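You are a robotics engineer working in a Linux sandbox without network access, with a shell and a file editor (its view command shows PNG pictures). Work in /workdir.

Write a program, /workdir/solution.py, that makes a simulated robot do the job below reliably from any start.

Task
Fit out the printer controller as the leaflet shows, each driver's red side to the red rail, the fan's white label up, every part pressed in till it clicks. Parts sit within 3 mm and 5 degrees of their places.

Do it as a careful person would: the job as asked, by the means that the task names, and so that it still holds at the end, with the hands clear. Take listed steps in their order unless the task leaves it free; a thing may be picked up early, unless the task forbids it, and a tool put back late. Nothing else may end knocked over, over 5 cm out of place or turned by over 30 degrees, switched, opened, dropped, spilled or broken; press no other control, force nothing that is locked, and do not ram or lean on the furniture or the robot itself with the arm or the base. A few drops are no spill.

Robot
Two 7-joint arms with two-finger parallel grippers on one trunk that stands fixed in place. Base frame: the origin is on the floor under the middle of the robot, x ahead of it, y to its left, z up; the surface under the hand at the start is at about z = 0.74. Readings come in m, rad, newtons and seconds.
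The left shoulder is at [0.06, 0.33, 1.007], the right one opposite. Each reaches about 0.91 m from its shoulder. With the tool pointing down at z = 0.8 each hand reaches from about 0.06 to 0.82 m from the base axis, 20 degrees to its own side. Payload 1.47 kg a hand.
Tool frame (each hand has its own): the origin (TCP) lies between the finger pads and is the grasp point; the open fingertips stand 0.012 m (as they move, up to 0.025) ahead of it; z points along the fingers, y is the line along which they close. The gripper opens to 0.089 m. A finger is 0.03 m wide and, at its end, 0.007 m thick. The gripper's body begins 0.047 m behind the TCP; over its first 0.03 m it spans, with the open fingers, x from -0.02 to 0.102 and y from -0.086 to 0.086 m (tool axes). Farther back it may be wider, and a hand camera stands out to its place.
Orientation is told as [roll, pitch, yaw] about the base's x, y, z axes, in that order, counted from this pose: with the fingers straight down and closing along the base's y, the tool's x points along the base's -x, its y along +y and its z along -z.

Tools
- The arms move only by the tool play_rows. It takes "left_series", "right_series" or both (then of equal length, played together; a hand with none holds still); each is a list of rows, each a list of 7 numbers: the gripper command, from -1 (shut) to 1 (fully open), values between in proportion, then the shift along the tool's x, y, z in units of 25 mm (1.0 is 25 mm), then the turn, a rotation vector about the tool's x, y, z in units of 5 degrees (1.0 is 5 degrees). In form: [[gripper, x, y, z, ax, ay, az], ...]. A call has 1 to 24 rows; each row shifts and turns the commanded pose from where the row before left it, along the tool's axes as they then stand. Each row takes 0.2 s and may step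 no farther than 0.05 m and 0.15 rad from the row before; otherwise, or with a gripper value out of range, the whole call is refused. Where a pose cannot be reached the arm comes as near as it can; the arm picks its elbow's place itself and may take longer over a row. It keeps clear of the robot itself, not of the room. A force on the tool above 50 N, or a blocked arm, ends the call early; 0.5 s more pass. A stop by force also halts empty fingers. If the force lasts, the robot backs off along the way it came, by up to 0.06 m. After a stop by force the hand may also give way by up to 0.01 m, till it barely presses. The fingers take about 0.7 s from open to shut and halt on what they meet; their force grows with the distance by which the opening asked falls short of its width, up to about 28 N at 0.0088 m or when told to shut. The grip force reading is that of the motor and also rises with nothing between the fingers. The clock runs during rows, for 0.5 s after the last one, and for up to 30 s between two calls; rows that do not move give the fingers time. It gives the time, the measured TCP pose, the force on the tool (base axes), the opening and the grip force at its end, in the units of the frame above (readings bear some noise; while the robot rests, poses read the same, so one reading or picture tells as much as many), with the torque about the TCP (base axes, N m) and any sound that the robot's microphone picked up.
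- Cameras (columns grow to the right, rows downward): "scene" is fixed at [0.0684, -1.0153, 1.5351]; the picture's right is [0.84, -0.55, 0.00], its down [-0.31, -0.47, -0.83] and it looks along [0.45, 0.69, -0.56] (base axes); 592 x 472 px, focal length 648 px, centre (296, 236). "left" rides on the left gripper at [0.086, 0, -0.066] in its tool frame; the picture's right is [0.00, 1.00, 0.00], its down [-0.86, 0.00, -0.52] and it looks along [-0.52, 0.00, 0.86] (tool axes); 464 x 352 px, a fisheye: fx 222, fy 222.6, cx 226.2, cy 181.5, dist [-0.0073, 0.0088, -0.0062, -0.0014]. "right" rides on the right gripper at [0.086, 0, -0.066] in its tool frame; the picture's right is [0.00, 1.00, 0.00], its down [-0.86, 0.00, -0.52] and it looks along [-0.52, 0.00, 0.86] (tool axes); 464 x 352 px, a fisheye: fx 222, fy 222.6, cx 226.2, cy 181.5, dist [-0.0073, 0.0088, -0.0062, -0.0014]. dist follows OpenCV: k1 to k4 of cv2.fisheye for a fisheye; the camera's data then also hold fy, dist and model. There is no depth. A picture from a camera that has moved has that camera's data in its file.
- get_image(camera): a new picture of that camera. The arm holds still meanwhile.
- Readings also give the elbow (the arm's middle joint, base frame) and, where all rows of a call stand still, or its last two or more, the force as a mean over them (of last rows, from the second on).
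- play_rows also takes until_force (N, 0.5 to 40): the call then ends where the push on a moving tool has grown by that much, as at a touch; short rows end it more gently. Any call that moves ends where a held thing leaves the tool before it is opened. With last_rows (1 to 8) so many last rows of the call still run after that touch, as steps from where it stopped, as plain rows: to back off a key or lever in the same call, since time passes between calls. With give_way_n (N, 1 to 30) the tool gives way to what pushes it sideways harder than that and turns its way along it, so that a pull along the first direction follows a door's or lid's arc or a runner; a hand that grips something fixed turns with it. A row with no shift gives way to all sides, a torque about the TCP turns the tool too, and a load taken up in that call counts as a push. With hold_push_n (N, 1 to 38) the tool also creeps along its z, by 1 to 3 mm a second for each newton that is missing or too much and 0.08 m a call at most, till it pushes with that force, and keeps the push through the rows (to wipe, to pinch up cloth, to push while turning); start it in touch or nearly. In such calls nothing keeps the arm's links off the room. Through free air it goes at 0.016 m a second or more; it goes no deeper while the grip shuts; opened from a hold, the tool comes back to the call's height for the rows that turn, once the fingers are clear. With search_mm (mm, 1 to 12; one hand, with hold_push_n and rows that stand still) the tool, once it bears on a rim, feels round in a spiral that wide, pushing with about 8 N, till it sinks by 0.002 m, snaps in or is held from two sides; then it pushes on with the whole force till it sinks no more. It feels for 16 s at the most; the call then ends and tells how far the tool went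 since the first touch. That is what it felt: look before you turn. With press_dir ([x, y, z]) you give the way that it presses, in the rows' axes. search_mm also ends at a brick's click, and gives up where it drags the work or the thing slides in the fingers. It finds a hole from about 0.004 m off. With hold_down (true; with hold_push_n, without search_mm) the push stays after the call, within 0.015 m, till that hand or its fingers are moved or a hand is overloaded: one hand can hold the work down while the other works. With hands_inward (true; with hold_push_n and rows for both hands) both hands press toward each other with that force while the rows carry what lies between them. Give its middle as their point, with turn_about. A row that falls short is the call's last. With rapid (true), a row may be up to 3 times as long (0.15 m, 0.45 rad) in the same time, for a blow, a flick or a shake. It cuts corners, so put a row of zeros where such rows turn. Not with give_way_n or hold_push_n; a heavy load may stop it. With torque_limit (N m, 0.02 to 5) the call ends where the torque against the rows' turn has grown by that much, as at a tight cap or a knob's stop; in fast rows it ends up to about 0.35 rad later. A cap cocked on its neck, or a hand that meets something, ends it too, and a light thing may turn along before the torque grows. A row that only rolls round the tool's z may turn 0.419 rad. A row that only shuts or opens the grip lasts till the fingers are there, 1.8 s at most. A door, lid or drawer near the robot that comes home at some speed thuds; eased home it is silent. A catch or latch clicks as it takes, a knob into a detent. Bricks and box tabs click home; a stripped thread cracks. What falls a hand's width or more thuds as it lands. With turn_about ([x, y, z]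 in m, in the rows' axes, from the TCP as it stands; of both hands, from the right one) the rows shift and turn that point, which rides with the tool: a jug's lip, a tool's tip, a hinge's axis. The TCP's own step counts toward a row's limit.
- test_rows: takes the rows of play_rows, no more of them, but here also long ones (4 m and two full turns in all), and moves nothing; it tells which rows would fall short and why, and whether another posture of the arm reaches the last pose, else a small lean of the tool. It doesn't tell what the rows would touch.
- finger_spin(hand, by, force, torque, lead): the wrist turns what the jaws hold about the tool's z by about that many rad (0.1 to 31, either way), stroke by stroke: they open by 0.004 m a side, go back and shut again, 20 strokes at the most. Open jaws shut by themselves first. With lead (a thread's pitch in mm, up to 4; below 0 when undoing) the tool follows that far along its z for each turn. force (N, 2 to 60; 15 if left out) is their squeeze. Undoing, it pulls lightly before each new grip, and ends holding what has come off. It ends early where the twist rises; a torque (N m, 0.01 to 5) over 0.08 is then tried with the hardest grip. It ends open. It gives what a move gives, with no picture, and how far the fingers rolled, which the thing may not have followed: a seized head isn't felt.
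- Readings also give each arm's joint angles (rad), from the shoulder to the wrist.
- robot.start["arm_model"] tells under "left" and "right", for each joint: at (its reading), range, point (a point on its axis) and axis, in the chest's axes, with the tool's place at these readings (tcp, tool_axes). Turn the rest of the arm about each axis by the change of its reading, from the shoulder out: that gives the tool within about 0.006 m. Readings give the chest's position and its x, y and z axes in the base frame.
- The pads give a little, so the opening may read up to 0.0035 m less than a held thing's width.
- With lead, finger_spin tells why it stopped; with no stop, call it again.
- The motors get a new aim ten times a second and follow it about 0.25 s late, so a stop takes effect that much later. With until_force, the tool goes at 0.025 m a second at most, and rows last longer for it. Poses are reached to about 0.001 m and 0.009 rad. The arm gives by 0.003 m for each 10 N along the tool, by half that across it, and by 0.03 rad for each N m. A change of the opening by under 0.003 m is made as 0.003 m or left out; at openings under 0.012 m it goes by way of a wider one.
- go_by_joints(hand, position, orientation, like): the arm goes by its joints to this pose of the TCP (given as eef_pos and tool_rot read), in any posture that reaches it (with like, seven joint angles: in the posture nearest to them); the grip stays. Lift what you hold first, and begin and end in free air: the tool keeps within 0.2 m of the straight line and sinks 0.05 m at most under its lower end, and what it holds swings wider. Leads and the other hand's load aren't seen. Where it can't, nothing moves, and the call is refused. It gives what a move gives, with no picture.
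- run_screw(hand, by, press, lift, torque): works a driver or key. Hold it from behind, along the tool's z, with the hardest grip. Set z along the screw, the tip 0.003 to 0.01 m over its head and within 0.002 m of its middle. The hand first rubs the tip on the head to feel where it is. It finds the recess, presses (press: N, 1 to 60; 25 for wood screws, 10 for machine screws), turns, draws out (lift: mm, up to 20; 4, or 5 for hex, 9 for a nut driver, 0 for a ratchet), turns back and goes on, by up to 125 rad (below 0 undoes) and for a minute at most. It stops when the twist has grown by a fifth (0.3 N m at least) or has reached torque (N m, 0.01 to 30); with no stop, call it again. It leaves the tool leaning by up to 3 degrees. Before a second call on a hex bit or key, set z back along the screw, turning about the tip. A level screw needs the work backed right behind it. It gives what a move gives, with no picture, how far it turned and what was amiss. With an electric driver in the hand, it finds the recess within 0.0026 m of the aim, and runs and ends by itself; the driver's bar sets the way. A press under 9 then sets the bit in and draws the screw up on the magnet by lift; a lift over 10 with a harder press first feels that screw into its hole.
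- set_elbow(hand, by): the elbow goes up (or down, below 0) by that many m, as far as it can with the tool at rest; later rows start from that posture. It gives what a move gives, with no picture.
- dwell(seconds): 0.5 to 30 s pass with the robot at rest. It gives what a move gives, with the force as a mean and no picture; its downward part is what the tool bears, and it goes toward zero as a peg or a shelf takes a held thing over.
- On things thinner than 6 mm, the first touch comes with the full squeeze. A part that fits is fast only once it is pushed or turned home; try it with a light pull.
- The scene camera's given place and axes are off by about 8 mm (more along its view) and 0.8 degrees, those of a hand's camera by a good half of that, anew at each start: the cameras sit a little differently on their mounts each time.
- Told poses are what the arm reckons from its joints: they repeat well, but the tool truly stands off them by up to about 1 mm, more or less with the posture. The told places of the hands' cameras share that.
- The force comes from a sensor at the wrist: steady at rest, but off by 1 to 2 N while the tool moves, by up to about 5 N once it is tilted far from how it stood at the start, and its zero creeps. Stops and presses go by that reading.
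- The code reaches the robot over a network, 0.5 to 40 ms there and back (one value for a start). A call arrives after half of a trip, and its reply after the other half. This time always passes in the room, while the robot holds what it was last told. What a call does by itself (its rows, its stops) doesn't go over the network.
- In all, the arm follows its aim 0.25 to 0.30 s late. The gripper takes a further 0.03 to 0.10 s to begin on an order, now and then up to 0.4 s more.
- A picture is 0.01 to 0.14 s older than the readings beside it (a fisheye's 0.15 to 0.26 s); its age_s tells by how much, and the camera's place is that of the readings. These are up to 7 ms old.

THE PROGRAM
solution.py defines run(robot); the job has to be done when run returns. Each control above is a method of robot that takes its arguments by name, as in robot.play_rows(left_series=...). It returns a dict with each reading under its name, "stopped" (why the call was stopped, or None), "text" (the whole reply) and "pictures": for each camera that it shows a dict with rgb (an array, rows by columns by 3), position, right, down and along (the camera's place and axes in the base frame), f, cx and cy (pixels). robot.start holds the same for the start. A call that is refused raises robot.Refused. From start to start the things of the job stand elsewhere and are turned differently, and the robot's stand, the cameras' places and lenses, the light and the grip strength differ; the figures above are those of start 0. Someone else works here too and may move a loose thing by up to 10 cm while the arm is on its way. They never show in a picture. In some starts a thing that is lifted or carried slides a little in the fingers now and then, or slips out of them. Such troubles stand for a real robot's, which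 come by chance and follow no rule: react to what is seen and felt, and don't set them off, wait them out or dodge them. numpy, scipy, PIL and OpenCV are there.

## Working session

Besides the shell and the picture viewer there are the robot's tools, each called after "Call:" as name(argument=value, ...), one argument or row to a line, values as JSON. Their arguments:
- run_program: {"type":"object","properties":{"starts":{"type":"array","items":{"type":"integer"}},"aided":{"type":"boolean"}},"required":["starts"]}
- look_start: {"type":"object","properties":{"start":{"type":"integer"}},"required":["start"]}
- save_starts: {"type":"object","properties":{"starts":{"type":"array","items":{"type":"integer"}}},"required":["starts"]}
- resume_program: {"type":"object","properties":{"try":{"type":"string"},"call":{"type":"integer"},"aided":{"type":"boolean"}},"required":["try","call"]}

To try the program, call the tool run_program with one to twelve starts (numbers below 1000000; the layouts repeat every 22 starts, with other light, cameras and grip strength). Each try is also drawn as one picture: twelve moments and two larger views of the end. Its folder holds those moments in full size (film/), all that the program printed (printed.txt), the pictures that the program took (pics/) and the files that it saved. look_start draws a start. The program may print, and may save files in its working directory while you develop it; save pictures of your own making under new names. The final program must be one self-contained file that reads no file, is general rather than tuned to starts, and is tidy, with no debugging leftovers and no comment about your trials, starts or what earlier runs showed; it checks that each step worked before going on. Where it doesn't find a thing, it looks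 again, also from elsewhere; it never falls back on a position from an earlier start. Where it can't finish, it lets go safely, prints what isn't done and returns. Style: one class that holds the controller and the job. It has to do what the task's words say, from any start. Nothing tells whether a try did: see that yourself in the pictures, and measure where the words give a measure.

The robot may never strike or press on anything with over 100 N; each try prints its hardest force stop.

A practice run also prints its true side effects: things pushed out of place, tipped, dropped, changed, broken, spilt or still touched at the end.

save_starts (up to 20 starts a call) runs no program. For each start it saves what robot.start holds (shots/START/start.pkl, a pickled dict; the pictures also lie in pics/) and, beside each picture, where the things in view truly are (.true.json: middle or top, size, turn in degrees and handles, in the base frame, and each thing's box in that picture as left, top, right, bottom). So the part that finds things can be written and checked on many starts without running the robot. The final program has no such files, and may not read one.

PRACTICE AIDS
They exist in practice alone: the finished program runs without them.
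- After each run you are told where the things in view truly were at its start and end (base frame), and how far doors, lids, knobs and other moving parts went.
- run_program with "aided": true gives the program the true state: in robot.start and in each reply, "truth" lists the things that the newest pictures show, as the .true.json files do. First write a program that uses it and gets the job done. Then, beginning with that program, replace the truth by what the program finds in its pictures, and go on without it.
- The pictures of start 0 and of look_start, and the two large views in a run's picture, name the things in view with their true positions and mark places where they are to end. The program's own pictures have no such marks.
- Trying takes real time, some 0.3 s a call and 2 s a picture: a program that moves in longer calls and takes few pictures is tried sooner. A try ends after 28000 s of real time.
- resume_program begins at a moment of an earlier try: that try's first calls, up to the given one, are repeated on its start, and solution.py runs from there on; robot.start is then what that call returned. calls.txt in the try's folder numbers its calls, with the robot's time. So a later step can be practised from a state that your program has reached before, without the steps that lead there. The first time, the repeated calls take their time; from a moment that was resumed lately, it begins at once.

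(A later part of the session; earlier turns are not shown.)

```bash
cd /workdir; ls; cat base.py; cat core.py
```

```text
ba.py
base.py
core.py
dims.py
exp1.py
exp2.py
kin.py
mont.py
pics
runs
shapes.py
shots
solution.py
start0
t1.py
t2.py
t3.py
t4.py
tmp
up.py
vis.py
import numpy as np, cv2, pickle, time
from scipy.spatial.transform import Rotation as Rot
R0=np.diag([-1.,1.,-1.])
def rpy2R(r): return Rot.from_euler('xyz',r).as_matrix()@R0
def R2rpy(R): return Rot.from_matrix(R@R0).as_euler('xyz')
def Rz(a): return Rot.from_euler('z',a).as_matrix()
def Ry(a): return Rot.from_euler('y',a).as_matrix()
def Rx(a): return Rot.from_euler('x',a).as_matrix()
D=np.radians
class B:
    def __init__(s,robot):
        s.r=robot; s.last=robot.start; s.grip={'left':1.,'right':1.}; s.pics=[]
    def pose(s,h): return np.array(s.last[h+'_eef_pos']),rpy2R(s.last[h+'_tool_rot'])
    def rows(s,h,p,R,step=0.045,ang=0.14,frm=None):
        p0,Ra=frm or s.pose(h); p=np.array(p,float)
        rv=Rot.from_matrix(Ra.T@R).as_rotvec()
        n=int(max(1,np.ceil(np.linalg.norm(p-p0)/step),np.ceil(np.linalg.norm(rv)/ang)))
        out=[]
        for i in range(n):
            Ri=Ra@Rot.from_rotvec(rv*i/n).as_matrix()
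            out.append([s.grip[h],*(Ri.T@(p-p0)/n/0.025),*(rv/n/D(5))])
        return [[float(x) for x in r] for r in out]
    def play(s,h,rows,**k):
        for i in range(0,len(rows),24):
            s.last=s.r.play_rows(**{h+'_series':rows[i:i+24]},**k)
            if s.last['stopped']: print('STOP',s.last['stopped']); break
        return s.last
    def move(s,h,p,R,step=0.045,ang=0.14,**k):
        r=s.play(h,s.rows(h,p,R,step,ang),**k)
        q,Q=s.pose(h)
        e=(np.linalg.norm(q-p),np.linalg.norm(Rot.from_matrix(Q.T@R).as_rotvec()))
        if e[0]>0.003 or e[1]>0.02: print('  miss',h,np.round(p,3),np.round(e,4))
        return r
    def setgrip(s,h,w,n=3):
        s.grip[h]=float(np.clip(w/0.089*2-1,-1,1)); return s.play(h,[[s.grip[h],0,0,0,0,0,0]]*n)
    def pic(s,c):
        r=s.r.get_image(camera=c); s.pics.append({k:v for k,v in r.items()}); return r
import numpy as np, cv2, pickle, itertools
from types import SimpleNamespace as NS
from scipy.spatial.transform import Rotation as Rot
np.set_printoptions(suppress=True,linewidth=160)
D=np.radians; R0=np.diag([-1.,1.,-1.])
def rot(v): return cv2.Rodrigues(np.asarray(v,float))[0]
def log(R): return Rot.from_matrix(R[:3,:3]).as_rotvec()
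def pose(R=np.eye(3),t=(0,0,0)):
    T=np.eye(4); T[:3,:3]=R; T[:3,3]=t; return T
def inv(T): return pose(T[:3,:3].T,-T[:3,:3].T@T[:3,3])
def put(T,X): return np.asarray(X)@T[:3,:3].T+T[:3,3]
def twist(x): return pose(rot(x[3:6]),x[:3])
def untwist(T): return np.r_[T[:3,3],log(T)]
def rpy2R(r): return Rot.from_euler('xyz',r).as_matrix()@R0
MOUNT=pose(rot(D([-24.37,-24.47,87.63])),[.0864,0,-.0662])
def toolT(p): return pose(rpy2R(p['read'][p['cam']+'_tool_rot']),p['read'][p['cam']+'_eef_pos'])
def projc(p,X):
    r=np.hypot(X[...,0],X[...,1])+1e-12; th=np.arctan2(r,X[...,2]); k=p['dist']; t2=np.minimum(th*th,2.2)
    s=th*(1+t2*(k[0]+t2*(k[1]+t2*(k[2]+t2*k[3]))))/r
    return np.stack([p['cx']+p['f']*X[...,0]*s,p['cy']+p['fy']*X[...,1]*s],-1)
def rayc(p,uv):
    uv=np.asarray(uv,float); x=(uv[...,0]-p['cx'])/p['f']; y=(uv[...,1]-p['cy'])/p['fy']; r=np.hypot(x,y)+1e-12; th=r.copy(); k=p['dist']
    for _ in range(6):
        t2=th*th; th=r/(1+t2*(k[0]+t2*(k[1]+t2*(k[2]+t2*k[3]))))
    return np.stack([np.sin(th)*x/r,np.sin(th)*y/r,np.cos(th)],-1)
_rays={}
def rays(p,ss):
    key=(ss,p['f'],p['cx'],p['cy'])
    if key not in _rays:
        h,w=p['rgb'].shape[:2]; v,u=np.mgrid[:h*ss,:w*ss]; uv=np.stack([u,v],-1)+.5
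        if ss>1: uv=uv+np.random.default_rng(0).uniform(-.5,.5,uv.shape)
        _rays[key]=np.ascontiguousarray(rayc(p,uv/ss-.5).transpose(2,0,1),np.float32)
    return _rays[key]
AX=np.vstack([np.eye(3),-np.eye(3)])
def box(mat,x,y,z,cuts=()):
    lo,hi=np.sort([x,y,z],1).T; pl=[np.c_[AX,np.r_[hi,-lo]]]
    for n,q in cuts: n=np.array(n,float)/np.linalg.norm(n); pl.append([[*n,n@q]])
    pl=np.vstack(pl); pl[:,3]*=1e-3
    return NS(mat=mat,planes=pl,lo=lo*1e-3,hi=hi*1e-3)
def sym(a,c=0): return (c-a/2,c+a/2)
def disc(mat,axis,c,r,span):
    o=[i for i in range(3) if i!=axis]; s=[None]*3; s[axis]=span; s[o[0]]=sym(2*r,c[0]); s[o[1]]=sym(2*r,c[1]); cuts=[]
    for a in D([30,60,120,150,210,240,300,330]):
        n=np.zeros(3); n[o]=np.cos(a),np.sin(a); q=n*r; q[o]+=c; cuts.append((n,q))
    return box(mat,*s,cuts)
def frame(mat,c,inner,wall,z,bevel,first=None):
    out=[]; a,b=inner[0]/2,inner[1]/2
    for s in(-1,1):
        out.append(box(first if first and s<0 else mat,(c[0]+s*a,c[0]+s*(a+wall)),sym(2*(b+wall),c[1]),z,[((-s,0,1),(c[0]+s*a,0,z[1]-bevel))] if bevel else ()))
        out.append(box(mat,sym(2*(a+bevel),c[0]),(c[1]+s*b,c[1]+s*(b+wall)),z,[((0,-s,1),(0,c[1]+s*b,z[1]-bevel))] if bevel else ()))
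    return out
GRID=np.array(list(itertools.product((0,.5,1),repeat=3)))
def model(solids):
    lo=np.array([s.lo for s in solids]); hi=np.array([s.hi for s in solids]); n=[len(s.planes) for s in solids]
    return NS(solids=solids,planes=np.vstack([s.planes for s in solids]),first=np.r_[0,np.cumsum(n)],pts=lo[:,None]+GRID*(hi-lo)[:,None],lo=lo.min(0),hi=hi.max(0),mats=np.repeat([s.mat for s in solids],n))
def window(p,m,T,margin):
    uv=projc(p,put(T,m.pts)).reshape(-1,2); h,w=p['rgb'].shape[:2]
    return np.clip(np.r_[np.floor(uv.min(0))-margin,np.ceil(uv.max(0))+margin+1],0,[w,h,w,h]).astype(int)
def render(p,items,roi,ss):
    x0,y0,x1,y1=roi*ss; ray=rays(p,ss)[:,y0:y1,x0:x1]; near=np.zeros(ray.shape[1:],np.float32); face=np.zeros(near.shape,np.int32); base=1
    for m,T in items:
        n=m.planes[:,:3]@T[:3,:3].T; d=m.planes[:,3]+n@T[:3,3]; k=(n/d[:,None]).astype(np.float32)
        uv=(projc(p,put(T,m.pts))+.5)*ss-[x0,y0]; lo,hi=uv.min(1),uv.max(1); pad=1+.03*(hi-lo).max(1,keepdims=True)
        bb=np.clip(np.c_[lo-pad,hi+pad+1],0,[x1-x0,y1-y0]*2).astype(int)
        for i,(a,b,c,e) in enumerate(bb):
            if a>=c or b>=e: continue
            ids=np.arange(m.first[i],m.first[i+1]); front=d[ids]<0
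            if not front.any(): continue
            w=(k[ids]@ray[:,b:e,a:c].reshape(3,-1)).reshape(-1,e-b,c-a); wf=w[front]; enter=wf.min(0)
            hit=(enter>w[~front].max(0))&(enter>near[b:e,a:c])
            near[b:e,a:c][hit]=enter[hit]; face[b:e,a:c][hit]=base+ids[front][wf[:,hit].argmin(0)]
        base+=len(m.planes)
    return face,near
def blur(a,s): return cv2.GaussianBlur(a,(0,0),s,borderType=cv2.BORDER_REPLICATE)
def down(a,ss): return cv2.resize(a,None,fx=1/ss,fy=1/ss,interpolation=cv2.INTER_AREA)
def up(a,ss): return cv2.resize(a,None,fx=ss,fy=ss,interpolation=cv2.INTER_NEAREST)
def paint(obs,face,n,ss):
    f=face.ravel(); cnt=np.bincount(f,minlength=n)[:,None]
    def mean(img): img=up(img,ss).reshape(-1,3); return np.stack([np.bincount(f,img[:,c],n) for c in range(3)],1)/np.maximum(cnt,1)
    free=down((face==0).astype(np.float32),ss); w=(blur(free,.8)**6+1e-9)[...,None]
    back=(blur(obs*w,2)+.01*blur(obs*w,6))/(blur(w,2)+.01*blur(w,6))[...,None]
    col=mean(obs).astype(np.float32)
    def draw(col,face=face,free=free): col[0]=0; return down(col[face],ss)+back*free[...,None]
    for _ in range(2): col=np.clip(col+mean(obs-blur(draw(col),.6)),0,1).astype(np.float32)
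    return draw,col,cnt[:,0]
def band(a,s): return blur(a,s)-blur(a,3*s+1.5)
def measure(p,items,roi,sigma,ss=2,movers=(0,),full=False):
    x0,y0,x1,y1=roi; obs=p['rgb'][y0:y1,x0:x1].astype(np.float32)/255
    face,near=render(p,items,roi,ss); first=np.cumsum([1]+[len(m.planes) for m,_ in items])
    draw,col,cnt=paint(obs,face,first[-1],ss); syn=draw(col); bs=band(syn,np.hypot(sigma,.5)); r=band(obs,sigma)-bs
    gx=cv2.Sobel(bs,cv2.CV_32F,1,0,scale=1/8); gy=cv2.Sobel(bs,cv2.CV_32F,0,1,scale=1/8)
    edge=cv2.morphologyEx(face.astype(np.float32),cv2.MORPH_GRADIENT,np.ones((2,2)))>0; k=np.ones((2*int(ss*(sigma+.8))+1,)*2,np.uint8)
    front=cv2.dilate(np.where(edge,near,0),k)[::ss,::ss]; out=[]
    e=np.sqrt((r*r).sum(2)); g=np.sqrt((gx*gx+gy*gy).sum(2)); wt=1/(1+(e/(.02+.5*sigma*g))**2)/(.03+g)
    for i in movers:
        own=(face>=first[i])&(face<first[i+1]); mine=cv2.dilate(np.where(edge&own,near,0),k)[::ss,::ss]
        v,u=np.nonzero((mine>0)&(mine>=front)); T=items[i][1]
        X=rays(p,1)[:,v+y0,u+x0].T/mine[v,u,None]; P=put(inv(T),X); uv=projc(p,X)
        A=np.stack([(projc(p,X+1e-5*T[:3,a])-uv)/1e-5 for a in range(3)],-1)
        A=np.concatenate([A,np.cross(P[:,None],A)],-1)
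        J=-(gx[v,u,:,None]*A[:,None,0]+gy[v,u,:,None]*A[:,None,1]); Jw=(J*wt[v,u,None,None]).reshape(-1,6)
        out.append((Jw.T@J.reshape(-1,6),Jw.T@r[v,u].ravel())); last=(v,u,J,gx,gy)
    if full: return NS(last=last,out=out,obs=obs,syn=syn,r=r,wt=wt*(front>0),draw=draw,col=col,face=face,cnt=cnt)
    return out
def fit(p,m,T,others=(),sig=(2.5,2.5,1.5,1.5,1,.7,.7,.7)):
    for s in sig:
        (H,g),=measure(p,[(m,T),*others],window(p,m,T,8),s)
        T=T@twist(np.linalg.solve(H+np.diag([1e4]*3+[3]*3),g))
    return T,H
def show(p,items,roi,scale=4):
    face,_=render(p,items,roi,scale); x0,y0,x1,y1=roi
    im=cv2.resize(np.ascontiguousarray(p['rgb'][y0:y1,x0:x1,::-1]),None,fx=scale,fy=scale,interpolation=cv2.INTER_CUBIC); im=(255*(im/255)**.75).astype(np.uint8)
    f=cv2.medianBlur(face.astype(np.float32),3); e=cv2.morphologyEx(f,cv2.MORPH_GRADIENT,np.ones((2,2)))>0; im[e]=im[e]//2+np.array([127,0,127],np.uint8); return im
```

```bash
cd /workdir; cat shapes.py; cat dims.py; cat kin.py; cat exp2.py; cat t4.py; cat t3.py
```

```text
from core import *
CASE=dict(rim=9.9,depth=10.5,wall=1.9,pcbx=154.3,pcby=94.3,dx=-52,dp=26,dy=25,dw=13.6,dl=19.2,dwall=3.05,dh=7.95,db=1.4,px=-60,pp=27,py=-27,pw=14.3,pl=8.3,pwall=3.2,ph=8.9,pb=1.3,fx=24,fp=33,fy=-29,fw=15.1,fl=2.3,fwall=3.05,fh=7.8,fb=1.2,wx=52,wy=-3,ww=20.6,wl=2.4,wwall=3.1,wh=7.9,wb=1.2,lx=-52,ly=8.85,lw=19.3,ll=6.3,kx=24,kp=33,ky=-40.2,kw=21,kl=6.4,cx=-5,cy=-7,cs=13.5,ch=1.7,ex=-62,ep=11,ey=-6,er=3.1,eh=5.2,ox=168.1,oy=108.2)
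def case(q):
    q=NS(**q); S=frame('grey',(0,0),(q.ox-2*q.wall,q.oy-2*q.wall),q.wall,(-q.depth,q.rim),0)
    S+=[box('grey',sym(q.ox-2),sym(q.oy-2),(-q.depth,-q.depth+2)),box('pcb',sym(q.pcbx),sym(q.pcby),(-1.6,0))]
    for i in range(5):
        S+=frame('black',(q.dx+i*q.dp,q.dy),(q.dw,q.dl),q.dwall,(0,q.dh),q.db,'red')
        S.append(box('blue' if i<3 else 'yellow',sym(q.lw,q.lx+i*q.dp),sym(q.ll,q.ly),(0,.1)))
    for i in range(3): S+=frame('green',(q.px+i*q.pp,q.py),(q.pw,q.pl),q.pwall,(0,q.ph),q.pb)+[box('pcb',sym(q.pw,q.px+i*q.pp),sym(q.pl,q.py),(0,.1))]
    for i in range(2): S+=frame('black',(q.fx+i*q.fp,q.fy),(q.fw,q.fl),q.fwall,(0,q.fh),q.fb)+[box(('red','blue')[i],sym(q.kw,q.kx+i*q.kp),sym(q.kl,q.ky),(0,.1)),box('black',sym(q.fw,q.fx+i*q.fp),sym(q.fl,q.fy),(0,.1))]
    S+=frame('white',(q.wx,q.wy),(q.ww,q.wl),q.wwall,(0,q.wh),q.wb)
    S.append(box('black',sym(q.cs,q.cx),sym(q.cs,q.cy),(0,q.ch)))
    for i in range(4): S.append(disc('silver',2,(q.ex+i*q.ep,q.ey),q.er,(0,q.eh)))
    return model(S)
def fingers(w,tip):
    S=[]
    for s in(-1,1):
        S+=[box('black',sym(32),(s*w/2,s*(w/2+6.5)),(tip-45,tip)),box('black',sym(26),(s*(w/2+6),s*(w/2+14)),(tip-55,tip-16)),box('black',sym(30),(s*(w/2+2),s*(w/2+24)),(tip-65,tip-40))]
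    return model(S)

DRV=dict(bw=13.2,bl=18.8,bh=5.9,pw=15.1,pl=20.6,pt=3.45,sx=8.2,sw=3.7,sl=20.7,s0=5.45,s1=9.4,hw=10.7,hl=13.9,top=22.3)
def driver(q,c='blue'):
    q=NS(**q)
    return model([box('pins',sym(q.bw),sym(q.bl),(0,q.bh)),box(c,sym(q.pw),sym(q.pl),(q.s0+.2,q.s0+q.pt)),box('red',(-q.sx,-q.sx+q.sw),sym(q.sl),(q.s0,q.s1)),box('black',(q.sx,q.sx-q.sw),sym(q.sl),(q.s0,q.s1)),box(c,sym(q.hw),sym(q.hl),(q.bh,q.top))])
PLUG=dict(nw=13.8,nl=7.85,nh=8.2,bw=17.3,bl=12.7,top=22.6,sx=4.05,sz=15.9,sr=2.,sy=8.,hx=4.1,hw=4.3,hl=4.2)
def plug(q):
    q=NS(**q); S=[box('green',sym(q.nw),sym(q.nl),(0,q.nh+1)),box('green',sym(q.bw),sym(q.bl),(q.nh,q.top))]
    for s in(-1,1): S+=[disc('dark',1,(s*q.sx,q.sz),q.sr,sym(2*q.sy)),box('dark',sym(q.hw,s*q.hx),sym(q.hl),(q.top-1,q.top+.1))]
    return model(S)
FUSE=dict(nw=14.6,nl=1.8,nh=7.,bw=19.,bl=5.,top=20.)
def fuse(q,c='red'):
    q=NS(**q); return model([box('silver',sym(q.nw),sym(q.nl),(0,q.nh+1)),box(c,sym(q.bw),sym(q.bl),(q.nh,q.top))])
def rest(m,upv,yaw,xy,z):
    upv=np.array(upv,float)/np.linalg.norm(upv); ax=np.cross(upv,[0,0,1.]); n=np.linalg.norm(ax)
    R=rot([0,0,yaw])@(rot(ax/n*np.arctan2(n,upv[2])) if n>1e-6 else rot([0,np.pi*(upv[2]<0),0]))
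    c=R@(m.lo+m.hi)/2; return pose(R,[xy[0]-c[0],xy[1]-c[1],z-(m.pts@R[2]).min()])
from core import *
import core
U=np.array([1e-3]*3+[.02]*3)
def refine(build,q,free,obs,iters=3,ss=3,sig=(.7,)*20,step=.3,intr=False,shared=None,prior=.3,verbose=True,tie=(.0002,.002)):
    """obs: list of [p,T,others]; shared: list of (group id, camera pose in world)"""
    q=dict(q); n=len(free)+3*intr
    for it in range(iters):
        m=build(q); plus=[(build({**q,k:q[k]+step}),build({**q,k:q[k]-step})) for k in free]
        N=n+6*len(obs); H=np.zeros((N,N)); g=np.zeros(N); tot=0
        for j,(p,T,oth) in enumerate(obs):
            roi=window(p,m,T,8); s=sig[it]; M=measure(p,[(m,T),*oth],roi,s,ss,full=True); v,u,Jp,gx,gy=M.last
            def img(mm,TT,pp=p):
                f,_=render(pp,[(mm,TT),*oth],roi,ss); f=np.where((M.cnt[f]>0)|(f==0),f,M.face)
                return M.draw(M.col,f,down((f==0).astype(np.float32),ss))
            J=[band((img(a,T)-img(b,T))/(2*step),np.hypot(s,.5))[v,u].ravel() for a,b in plus]
            if intr:
                a,b=gx[v,u],gy[v,u]; J+=[-(a*(u+roi[0]-p['cx'])[:,None]+b*(v+roi[1]-p['cy'])[:,None]).ravel()/p['f'],-a.ravel(),-b.ravel()]
            J=np.column_stack(J+[Jp.reshape(-1,6)*U]).astype(float); w=np.repeat(M.wt[v,u],3); r=M.r[v,u].ravel()
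            ids=np.r_[:n,n+6*j:n+6*j+6]; H[np.ix_(ids,ids)]+=(J*w[:,None]).T@J; g[ids]+=J.T@(w*r); tot+=np.abs(r).mean()
        if shared:
            for a in range(len(obs)):
                for b in range(a):
                    if shared[a][0]==shared[b][0]:
                        e=untwist(inv(shared[a][1]@obs[a][1])@shared[b][1]@obs[b][1])/U; Wt=np.diag((U/np.repeat(tie,3))**2)*.1
                        ia,ib=slice(n+6*a,n+6*a+6),slice(n+6*b,n+6*b+6)
                        H[ia,ia]+=Wt;H[ib,ib]+=Wt;H[ia,ib]-=Wt;H[ib,ia]-=Wt; g[ia]+=Wt@e; g[ib]-=Wt@e
        x=np.linalg.solve(H+np.diag([prior]*n+[.02]*(N-n)),g)*1.3
        for k,d in zip(free,x): q[k]+=float(np.clip(d*1.5,-.8,.8))
        for j,o in enumerate(obs):
            o[1]=o[1]@twist(x[n+6*j:n+6*j+6]*U)
            if intr: d=x[n-3:n]; o[0].update(f=o[0]['f']+d[0],fy=o[0]['fy']+d[0],cx=o[0]['cx']+d[1],cy=o[0]['cy']+d[2])
        if intr: core._rays.clear()
        if verbose: print(it,round(float(tot/len(obs)),5),'maxstep',abs(x[:len(free)]).max().round(2),[round(float(obs[0][0][k]),2) for k in('f','cx','cy')],flush=True)
    print({k:round(v,2) for k,v in q.items()}); return q
from core import *
class Kin:
    def __init__(s,start,h):
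        a=start['arm_model'][h]; C=pose(np.array(start['chest axes']).T,start['chest position'])
        s.at=np.array(a['at']); s.lim=np.array(a['range']); s.p=put(C,a['point']); s.w=np.array(a['axis'])@C[:3,:3].T; s.w/=np.linalg.norm(s.w,axis=1)[:,None]
        s.T=C@pose(np.array(a['tool_axes']).T,a['tcp'])
    def fk(s,q):
        R=np.eye(3); t=np.zeros(3); P=[];W=[]
        for p,w,d in zip(s.p,s.w,q-s.at):
            P.append(R@p+t); W.append(R@w); r=rot(w*d); t=t+R@(p-r@p); R=R@r
        return pose(R,t)@s.T,np.array(P),np.array(W)
    def ik(s,T,q,n=40,pref=None):
        q=np.array(q,float)
        for i in range(n):
            A,P,W=s.fk(q); e=np.r_[T[:3,3]-A[:3,3],.3*log(T[:3,:3]@A[:3,:3].T)]; J=np.r_[np.cross(W,A[:3,3]-P).T,.3*W.T]
            Ji=J.T@np.linalg.inv(J@J.T+1e-4*np.eye(6)); d=Ji@e
            if pref is not None and i<n-5: d+=(np.eye(7)-Ji@J)@((pref-q)*[.3,0,.5,0,.1,0,0])
            q=np.clip(q+d*min(1,.4/(abs(d).max()+1e-9)),s.lim[:,0]+.03,s.lim[:,1]-.03)
        return q,np.linalg.norm(e),np.linalg.svd(J)[1][-1],P
def aim(p,yaw,tilt): return pose(rpy2R([0,D(tilt),D(yaw)]),p)
if __name__=='__main__':
    st=pickle.load(open('shots/5/start.pkl','rb'))
    L=pickle.load(open('runs/005_start0/log.pkl','rb'))
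    K={h:Kin(st,h) for h in('left','right')}
    for p in L[4::7]:
        h=p['cam']; print((untwist(inv(toolT(p))@K[h].fk(np.array(p['read'][h+'_joint angles']))[0])*[1e3,1e3,1e3,57,57,57]).round(1),p['read'][h+'_joint angles'])
    k=K['right']
    for spot in([.38,-.1,.77],[.38,-.25,.77],[.45,-.1,.77]):
      for yaw in(-30,-60,-90,-120,-150,-180):
        o=[]
        for tilt in(38,0,-58):
            pref=np.array([np.arctan2(spot[1]+.33,spot[0]-.06),.3,0,1.8,0,1,0]); q0=pref.copy(); q0[6]=-2.7-D(yaw)
            q,e,sv,P=k.ik(aim(spot,yaw,-tilt),q0,pref=pref); o.append('%s e%.3f s%.3f'%(q.round(1),e,sv))
        print(spot,yaw,*o)
CAM=np.array([0.086,0,-0.066]); AL=np.array([-0.52,0,0.854])
def run(robot):
    b=B(robot); log=[]
    def pic(c,tag):
        r=robot.get_image(camera=c); p=dict(r['pictures'][c]); p.update(cam=c,tag=tag,read={k:v for k,v in b.last.items() if k not in('pictures','text')}); log.append(p)
    def look(h,t,dist,yaw,pitch,tag,roll=0):
        R=Rz(D(yaw))@Ry(D(pitch))@Rx(D(roll))@R0
        p=np.array(t)-R@AL*dist-R@CAM
        b.move(h,p,R); b.play(h,[[b.grip[h],0,0,0,0,0,0]]*2); pic(h,tag)
    print(robot.test_rows(right_series=[[1,-10,0,0,0,0,0],[1,-10,0,0,0,0,0],[1,0,0,0,0,0,-10]]))
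    print(robot.test_rows(right_series=[[1,-1,0,0,0,0,0]]))
    b.move('left',[0.4,0.35,1.05],R0)
    # hand seen from the scene camera
    b.move('right',[0.35,-0.6,1.12],Rz(D(-33))@R0); pic('scene','hand_side')
    b.setgrip('right',0.02,5); pic('scene','hand_side20')
    b.move('right',[0.35,-0.6,1.12],Rz(D(-123))@R0); pic('scene','hand_front20')
    b.setgrip('right',0.089,5); pic('scene','hand_front')
    b.move('right',[0.45,-0.2,0.95],Rz(D(-60))@R0)
    C=[0.506,-0.087,0.756]
    for yaw,pitch,d in [(0,0,.16),(0,25,.18),(0,-15,.16),(-45,0,.15),(-45,25,.17),(-110,0,.15),(-110,28,.16),(-110,-12,.15),(-160,10,.16),(-200,0,.16),(-200,25,.17),(-250,10,.15),(-290,0,.15),(-290,28,.15)]:
        look('right',C,d,yaw,pitch,'case')
    for yaw in (-250,-200): b.move('right',[0.48,-0.15,0.86],Rz(D(yaw))@R0)
    for t,tag in (([0.462,-0.241,0.748],'drvY'),([0.614,-0.224,0.76],'drvB')):
        for yaw in ((-200,-140,-80,-20) if tag=='drvY' else (-20,-80,-140,-200,-260)):
            look('right',t,0.125,yaw,-15 if yaw%120!=40 else 0,tag)
    b.move('right',[0.55,-0.3,0.86],Rz(D(-150))@R0); b.move('right',[0.55,-0.3,0.86],Rz(D(-30))@R0)
    look('right',[0.653,-0.437,0.751],0.14,0,0,'plug180'); look('right',[0.653,-0.437,0.751],0.15,-80,0,'plug180');look('right',[0.653,-0.437,0.751],0.15,-120,10,'plug180')
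    look('right',[0.751,-0.383,0.758],0.125,-50,-15,'plug'); look('right',[0.751,-0.383,0.758],0.125,0,-15,'plug')
    look('right',[0.764,-0.257,0.758],0.125,0,-15,'plug2')
    b.move('right',[0.65,-0.15,0.9],R0)
    look('right',[0.741,-0.061,0.762],0.15,10,-15,'fan'); look('right',[0.741,-0.061,0.762],0.15,-30,-15,'fan')
    b.move('right',[0.4,-0.35,1.0],R0)
    for t,tag in (([0.578,0.012,0.755],'fuse'),([0.554,0.145,0.767],'wifi')):
        for yaw in ((0,-70,-140) if tag=='fuse' else (-170,-100,-40,0)):
            look('left',t,0.13 if tag=='fuse' else 0.14,yaw,-10,tag)
    b.move('left',[0.6,0.16,0.9],R0)
    look('left',[0.721,0.162,0.79],0.16,0,-10,'lid');look('left',[0.721,0.162,0.79],0.17,-60,0,'lid');look('left',[0.68,0.162,0.77],0.17,0,-25,'lid')
    b.move('left',[0.6,0.1,0.95],R0)
    for y,z,x in ((-0.0,0.93,0.935),(0.0,0.87,0.905)):
        look('left',[x,y,z],0.17,0,-30,'leaf')
    b.move('left',[0.45,0.3,1.0],R0)
    b.move('right',[0.6,-0.2,0.98],R0)
    for y,z,x in ((-0.21,0.93,0.935),(-0.13,0.93,0.935),(-0.17,0.82,0.875)):
        look('right',[x,y,z],0.16,0,-30,'leaf')
    pickle.dump(log,open('log.pkl','wb'))
from shapes import *
from dims import refine
L=pickle.load(open('runs/005_start0/log.pkl','rb')); _,_,Mt=pickle.load(open('tmp/case3_0.pkl','rb'))
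def fitw(views,m,W,sig=(3,3,2,2,1.5,1.5,1,1,.7,.7),others=()):
    for s in sig:
        H=np.diag([3e4]*3+[3]*3).astype(float); g=np.zeros(6)
        for p,C in views:
            T=inv(C)@W; (h,b),=measure(p,[(m,T)]+[(a,inv(C)@x) for a,x in others],window(p,m,T,10),s); H+=h; g+=b
        W=W@twist(np.linalg.solve(H,g)*1.2)
    return W
if __name__=='__main__':
  s13,c13=np.sin(D(13)),np.cos(D(13))
  G=[(driver,DRV,range(18,22),(c13,0,-s13),35+180,(.462,-.241),.74),(driver,DRV,range(22,27),(c13,0,-s13),163+180,(.614,-.224),.752),
     (plug,PLUG,range(27,30),(0,0,-1),-6,(.653,-.437),.74),(plug,PLUG,(30,31),(0,1,0),13,(.751,-.383),.752),(plug,PLUG,(32,),(0,1,0),-57,(.764,-.257),.752)]
  ims=[];O={driver:[],plug:[]};SH={driver:[],plug:[]}
  for gi,(b,q,ids,upv,yaw,xy,z) in enumerate(G):
    m=b(q); V=[(L[i],toolT(L[i])@Mt) for i in ids]
    W0=rest(m,upv,D(yaw),np.add(xy,[.001,-.001]),z); W=fitw(V,m,W0); print(gi,(untwist(inv(W0)@W)*[1e3,1e3,1e3,57,57,57]).round(1))
    for p,C in V: O[b].append([p,inv(C)@W,[]]); SH[b].append((gi,C))
  qd=refine(driver,DRV,list(DRV),O[driver],iters=10,shared=SH[driver],verbose=False)
  qp=refine(plug,PLUG,list(PLUG),O[plug],iters=10,shared=SH[plug],verbose=False)
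  for b,q in((driver,qd),(plug,qp)):
    for p,T,_ in O[b]:
        m=b(q); c=projc(p,put(T,(m.lo+m.hi)/2)).astype(int); ims.append(show(p,[(m,T)],np.r_[c-32,c+32],5))
  cv2.imwrite('tmp/a.png',np.vstack([np.hstack(ims[i:i+5]) for i in range(0,15,5)]))
from shapes import *
from dims import refine
from scipy.optimize import least_squares
import core
L=pickle.load(open('runs/005_start0/log.pkl','rb')); q,Ts,_=pickle.load(open('tmp/case2_0.pkl','rb')); fixed=dict(dx=-52,dp=26,dy=25,px=-60,pp=27,py=-27,fx=24,fp=33,fy=-29,wx=52,wy=-3,lx=-52,kx=24,kp=33,cx=-5,cy=-7,ex=-62,ep=11,ey=-6); q.update(fixed,ox=168,oy=108,pcbx=154,pcby=94,dw=13.4,dl=19,pw=14.3,pl=8.3,ww=20.6,wl=2.4,fw=15.4,fl=2.4,fwall=3,wall=2); B=pickle.load(open('tmp/ba0.pkl','rb')); m0=B['m']
Mt=pose(rot(m0[3:])@MOUNT[:3,:3],MOUNT[:3,3]+m0[:3]); F=(fingers(88.9,12),inv(Mt)); V=L[4:18]; m=case(q)
def handeye(Ts,scale=False):
    W0=toolT(V[0])@Mt@Ts[0]
    def mount(x): return pose(rot(x[3:6])@MOUNT[:3,:3],MOUNT[:3,3]+x[:3])
    def f(x):
        return np.hstack([untwist(inv(W0@twist(x[6:12]))@toolT(p)@mount(x)@pose(T[:3,:3],T[:3,3]*(1+x[12]*scale)))/([.0002]*3+[.002]*3) for p,T in zip(V,Ts)]+[x[12]/.05])
    s=least_squares(f,np.r_[m0,np.zeros(7)],x_scale=.001); r=s.fun[:-1].reshape(-1,6)*([.2]*3+[.115]*3)
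    print('mount',(s.x[:3]*1e3).round(2),np.degrees(s.x[3:6]).round(2),'scale',s.x[12].round(4),'res',r.std(0).round(2),'sd',(np.sqrt(np.diag(np.linalg.inv(s.jac.T@s.jac)))[:6]*[1e3,1e3,1e3,57,57,57]).round(2))
    W=W0@twist(s.x[6:12]); print('case',W[:3,3].round(4),W[:3,2].round(4)); return mount(s.x),r

import sys
intr=sys.argv[1]=='1'
obs=[[dict(p),T,[F]] for p,T in zip(V,Ts)]
q=refine(case,q,[k for k in q if k not in fixed],obs,iters=10,ss=2,step=.35,intr=intr)
M2,r=handeye([o[1] for o in obs]);handeye([o[1] for o in obs],True); print(r.round(2))
pickle.dump((q,[o[1] for o in obs],M2),open('tmp/case3_%d.pkl'%intr,'wb'))
```

View /workdir/start0/pics/000_scene.png

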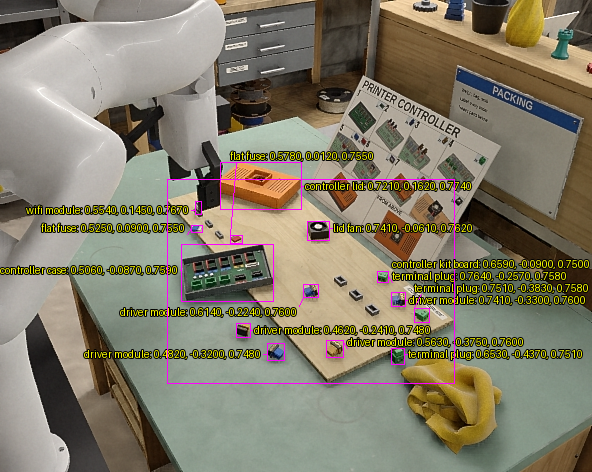

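```bash
cd /workdir; export OMP_NUM_THREADS=1; python3 -c "
import pickle,cv2,numpy as np
L=pickle.load(open('runs/005_start0/log.pkl','rb'))
def m(ids,out,c=3):
    ims=[L[i]['rgb'][...,::-1] for i in ids]
    while len(ims)%c: ims.append(ims[0]*0)
    cv2.imwrite(out,np.vstack([np.hstack(ims[i:i+c]) for i in range(0,len(ims),c)]))
m([33,34,35,38,40,41,42,43,44],'tmp/a.png')
m([45,46,47,48,49,4],'tmp/b.png')
print([(i,p['tag']) for i,p in enumerate(L)])
"; cat shots/5/pics/000_scene.true.json | head -c 5000
```

```text
[(0, 'hand_side'), (1, 'hand_side20'), (2, 'hand_front20'), (3, 'hand_front'), (4, 'case'), (5, 'case'), (6, 'case'), (7, 'case'), (8, 'case'), (9, 'case'), (10, 'case'), (11, 'case'), (12, 'case'), (13, 'case'), (14, 'case'), (15, 'case'), (16, 'case'), (17, 'case'), (18, 'drvY'), (19, 'drvY'), (20, 'drvY'), (21, 'drvY'), (22, 'drvB'), (23, 'drvB'), (24, 'drvB'), (25, 'drvB'), (26, 'drvB'), (27, 'plug180'), (28, 'plug180'), (29, 'plug180'), (30, 'plug'), (31, 'plug'), (32, 'plug2'), (33, 'fan'), (34, 'fan'), (35, 'fuse'), (36, 'fuse'), (37, 'fuse'), (38, 'wifi'), (39, 'wifi'), (40, 'wifi'), (41, 'wifi'), (42, 'lid'), (43, 'lid'), (44, 'lid'), (45, 'leaf'), (46, 'leaf'), (47, 'leaf'), (48, 'leaf'), (49, 'leaf')]
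{"time_s": 0.0, "things": [{"name": "controller case", "centre": [0.549, -0.04, 0.762], "size": [0.168, 0.108, 0.02], "yaw": -90.0, "tilt": 0, "foot_top_z": [0.752, 0.772], "box": [197, 250, 294, 332]}, {"name": "driver module", "centre": [0.688, -0.232, 0.76], "size": [0.017, 0.021, 0.023], "yaw": -59.0, "tilt": 103, "foot_top_z": [0.749, 0.771], "box": [198, 214, 211, 225]}, {"name": "driver module", "centre": [0.448, 0.074, 0.748], "size": [0.017, 0.021, 0.023], "yaw": 52.0, "tilt": 103, "foot_top_z": [0.737, 0.759], "box": [289, 344, 310, 365]}, {"name": "driver module", "centre": [0.695, -0.27, 0.76], "size": [0.017, 0.021, 0.023], "yaw": 18.0, "tilt": 103, "foot_top_z": [0.749, 0.771], "box": [201, 202, 214, 214]}, {"name": "driver module", "centre": [0.427, -0.147, 0.748], "size": [0.017, 0.021, 0.023], "yaw": -161.0, "tilt": 103, "foot_top_z": [0.737, 0.759], "box": [328, 258, 344, 273]}, {"name": "driver module", "centre": [0.544, -0.344, 0.76], "size": [0.017, 0.021, 0.023], "yaw": -15.0, "tilt": 103, "foot_top_z": [0.749, 0.771], "box": [285, 192, 299, 204]}, {"name": "terminal plug", "centre": [0.598, -0.17, 0.758], "size": [0.018, 0.013, 0.023], "yaw": 44.0, "tilt": 90, "foot_top_z": [0.752, 0.765], "box": [234, 235, 248, 248]}, {"name": "terminal plug", "centre": [0.597, -0.307, 0.758], "size": [0.018, 0.013, 0.023], "yaw": 3.0, "tilt": 90, "foot_top_z": [0.752, 0.765], "box": [256, 199, 267, 210]}, {"name": "terminal plug", "centre": [0.705, -0.17, 0.758], "size": [0.018, 0.013, 0.023], "yaw": -166.0, "tilt": 90, "foot_top_z": [0.752, 0.765], "box": [178, 231, 190, 242]}, {"name": "flat fuse", "centre": [0.428, 0.007, 0.743], "size": [0.019, 0.005, 0.02], "yaw": -20.0, "tilt": 90, "foot_top_z": [0.74, 0.745], "box": [314, 321, 330, 334]}, {"name": "flat fuse",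 "centre": [0.406, -0.03, 0.743], "size": [0.019, 0.005, 0.02], "yaw": 176.0, "tilt": 90, "foot_top_z": [0.74, 0.745], "box": [332, 309, 346, 320]}, {"name": "wifi module", "centre": [0.504, 0.195, 0.767], "size": [0.025, 0.005, 0.028], "yaw": -90.0, "tilt": 0, "foot_top_z": [0.754, 0.781], "box": [229, 392, 239, 419]}, {"name": "controller lid", "centre": [0.643, 0.157, 0.774], "size": [0.168, 0.108, 0.044], "yaw": 28.0, "tilt": 0, "foot_top_z": [0.752, 0.796], "box": [65, 319, 211, 420]}, {"name": "lid fan", "centre": [0.684, -0.103, 0.762], "size": [0.04, 0.04, 0.02], "yaw": -19.0, "tilt": 0, "foot_top_z": [0.752, 0.772], "box": [164, 243, 199, 271]}, {"name": "microfibre cloth", "centre": [0.608, -0.513, 0.76], "corners": [[0.691, -0.538, 0.741], [0.673, -0.41, 0.741], [0.579, -0.423, 0.755], [0.553, -0.582, 0.741]], "top_z": 0.797, "own_corners": [[0.596, -0.498, 0.741], [0.553, -0.582, 0.741], [0.68, -0.527, 0.741], [0.673, -0.41, 0.741]], "lies_open": 0.22, "box": [239, 136, 309, 187]}, {"name": "controller kit board", "centre": [0.609, -0.04, 0.75], "size": [0.66, 0.28, 0.021], "yaw": -90.0, "tilt": 0, "foot_top_z": [0.74, 0.761], "box": [6, 187, 330, 472]}]}
```

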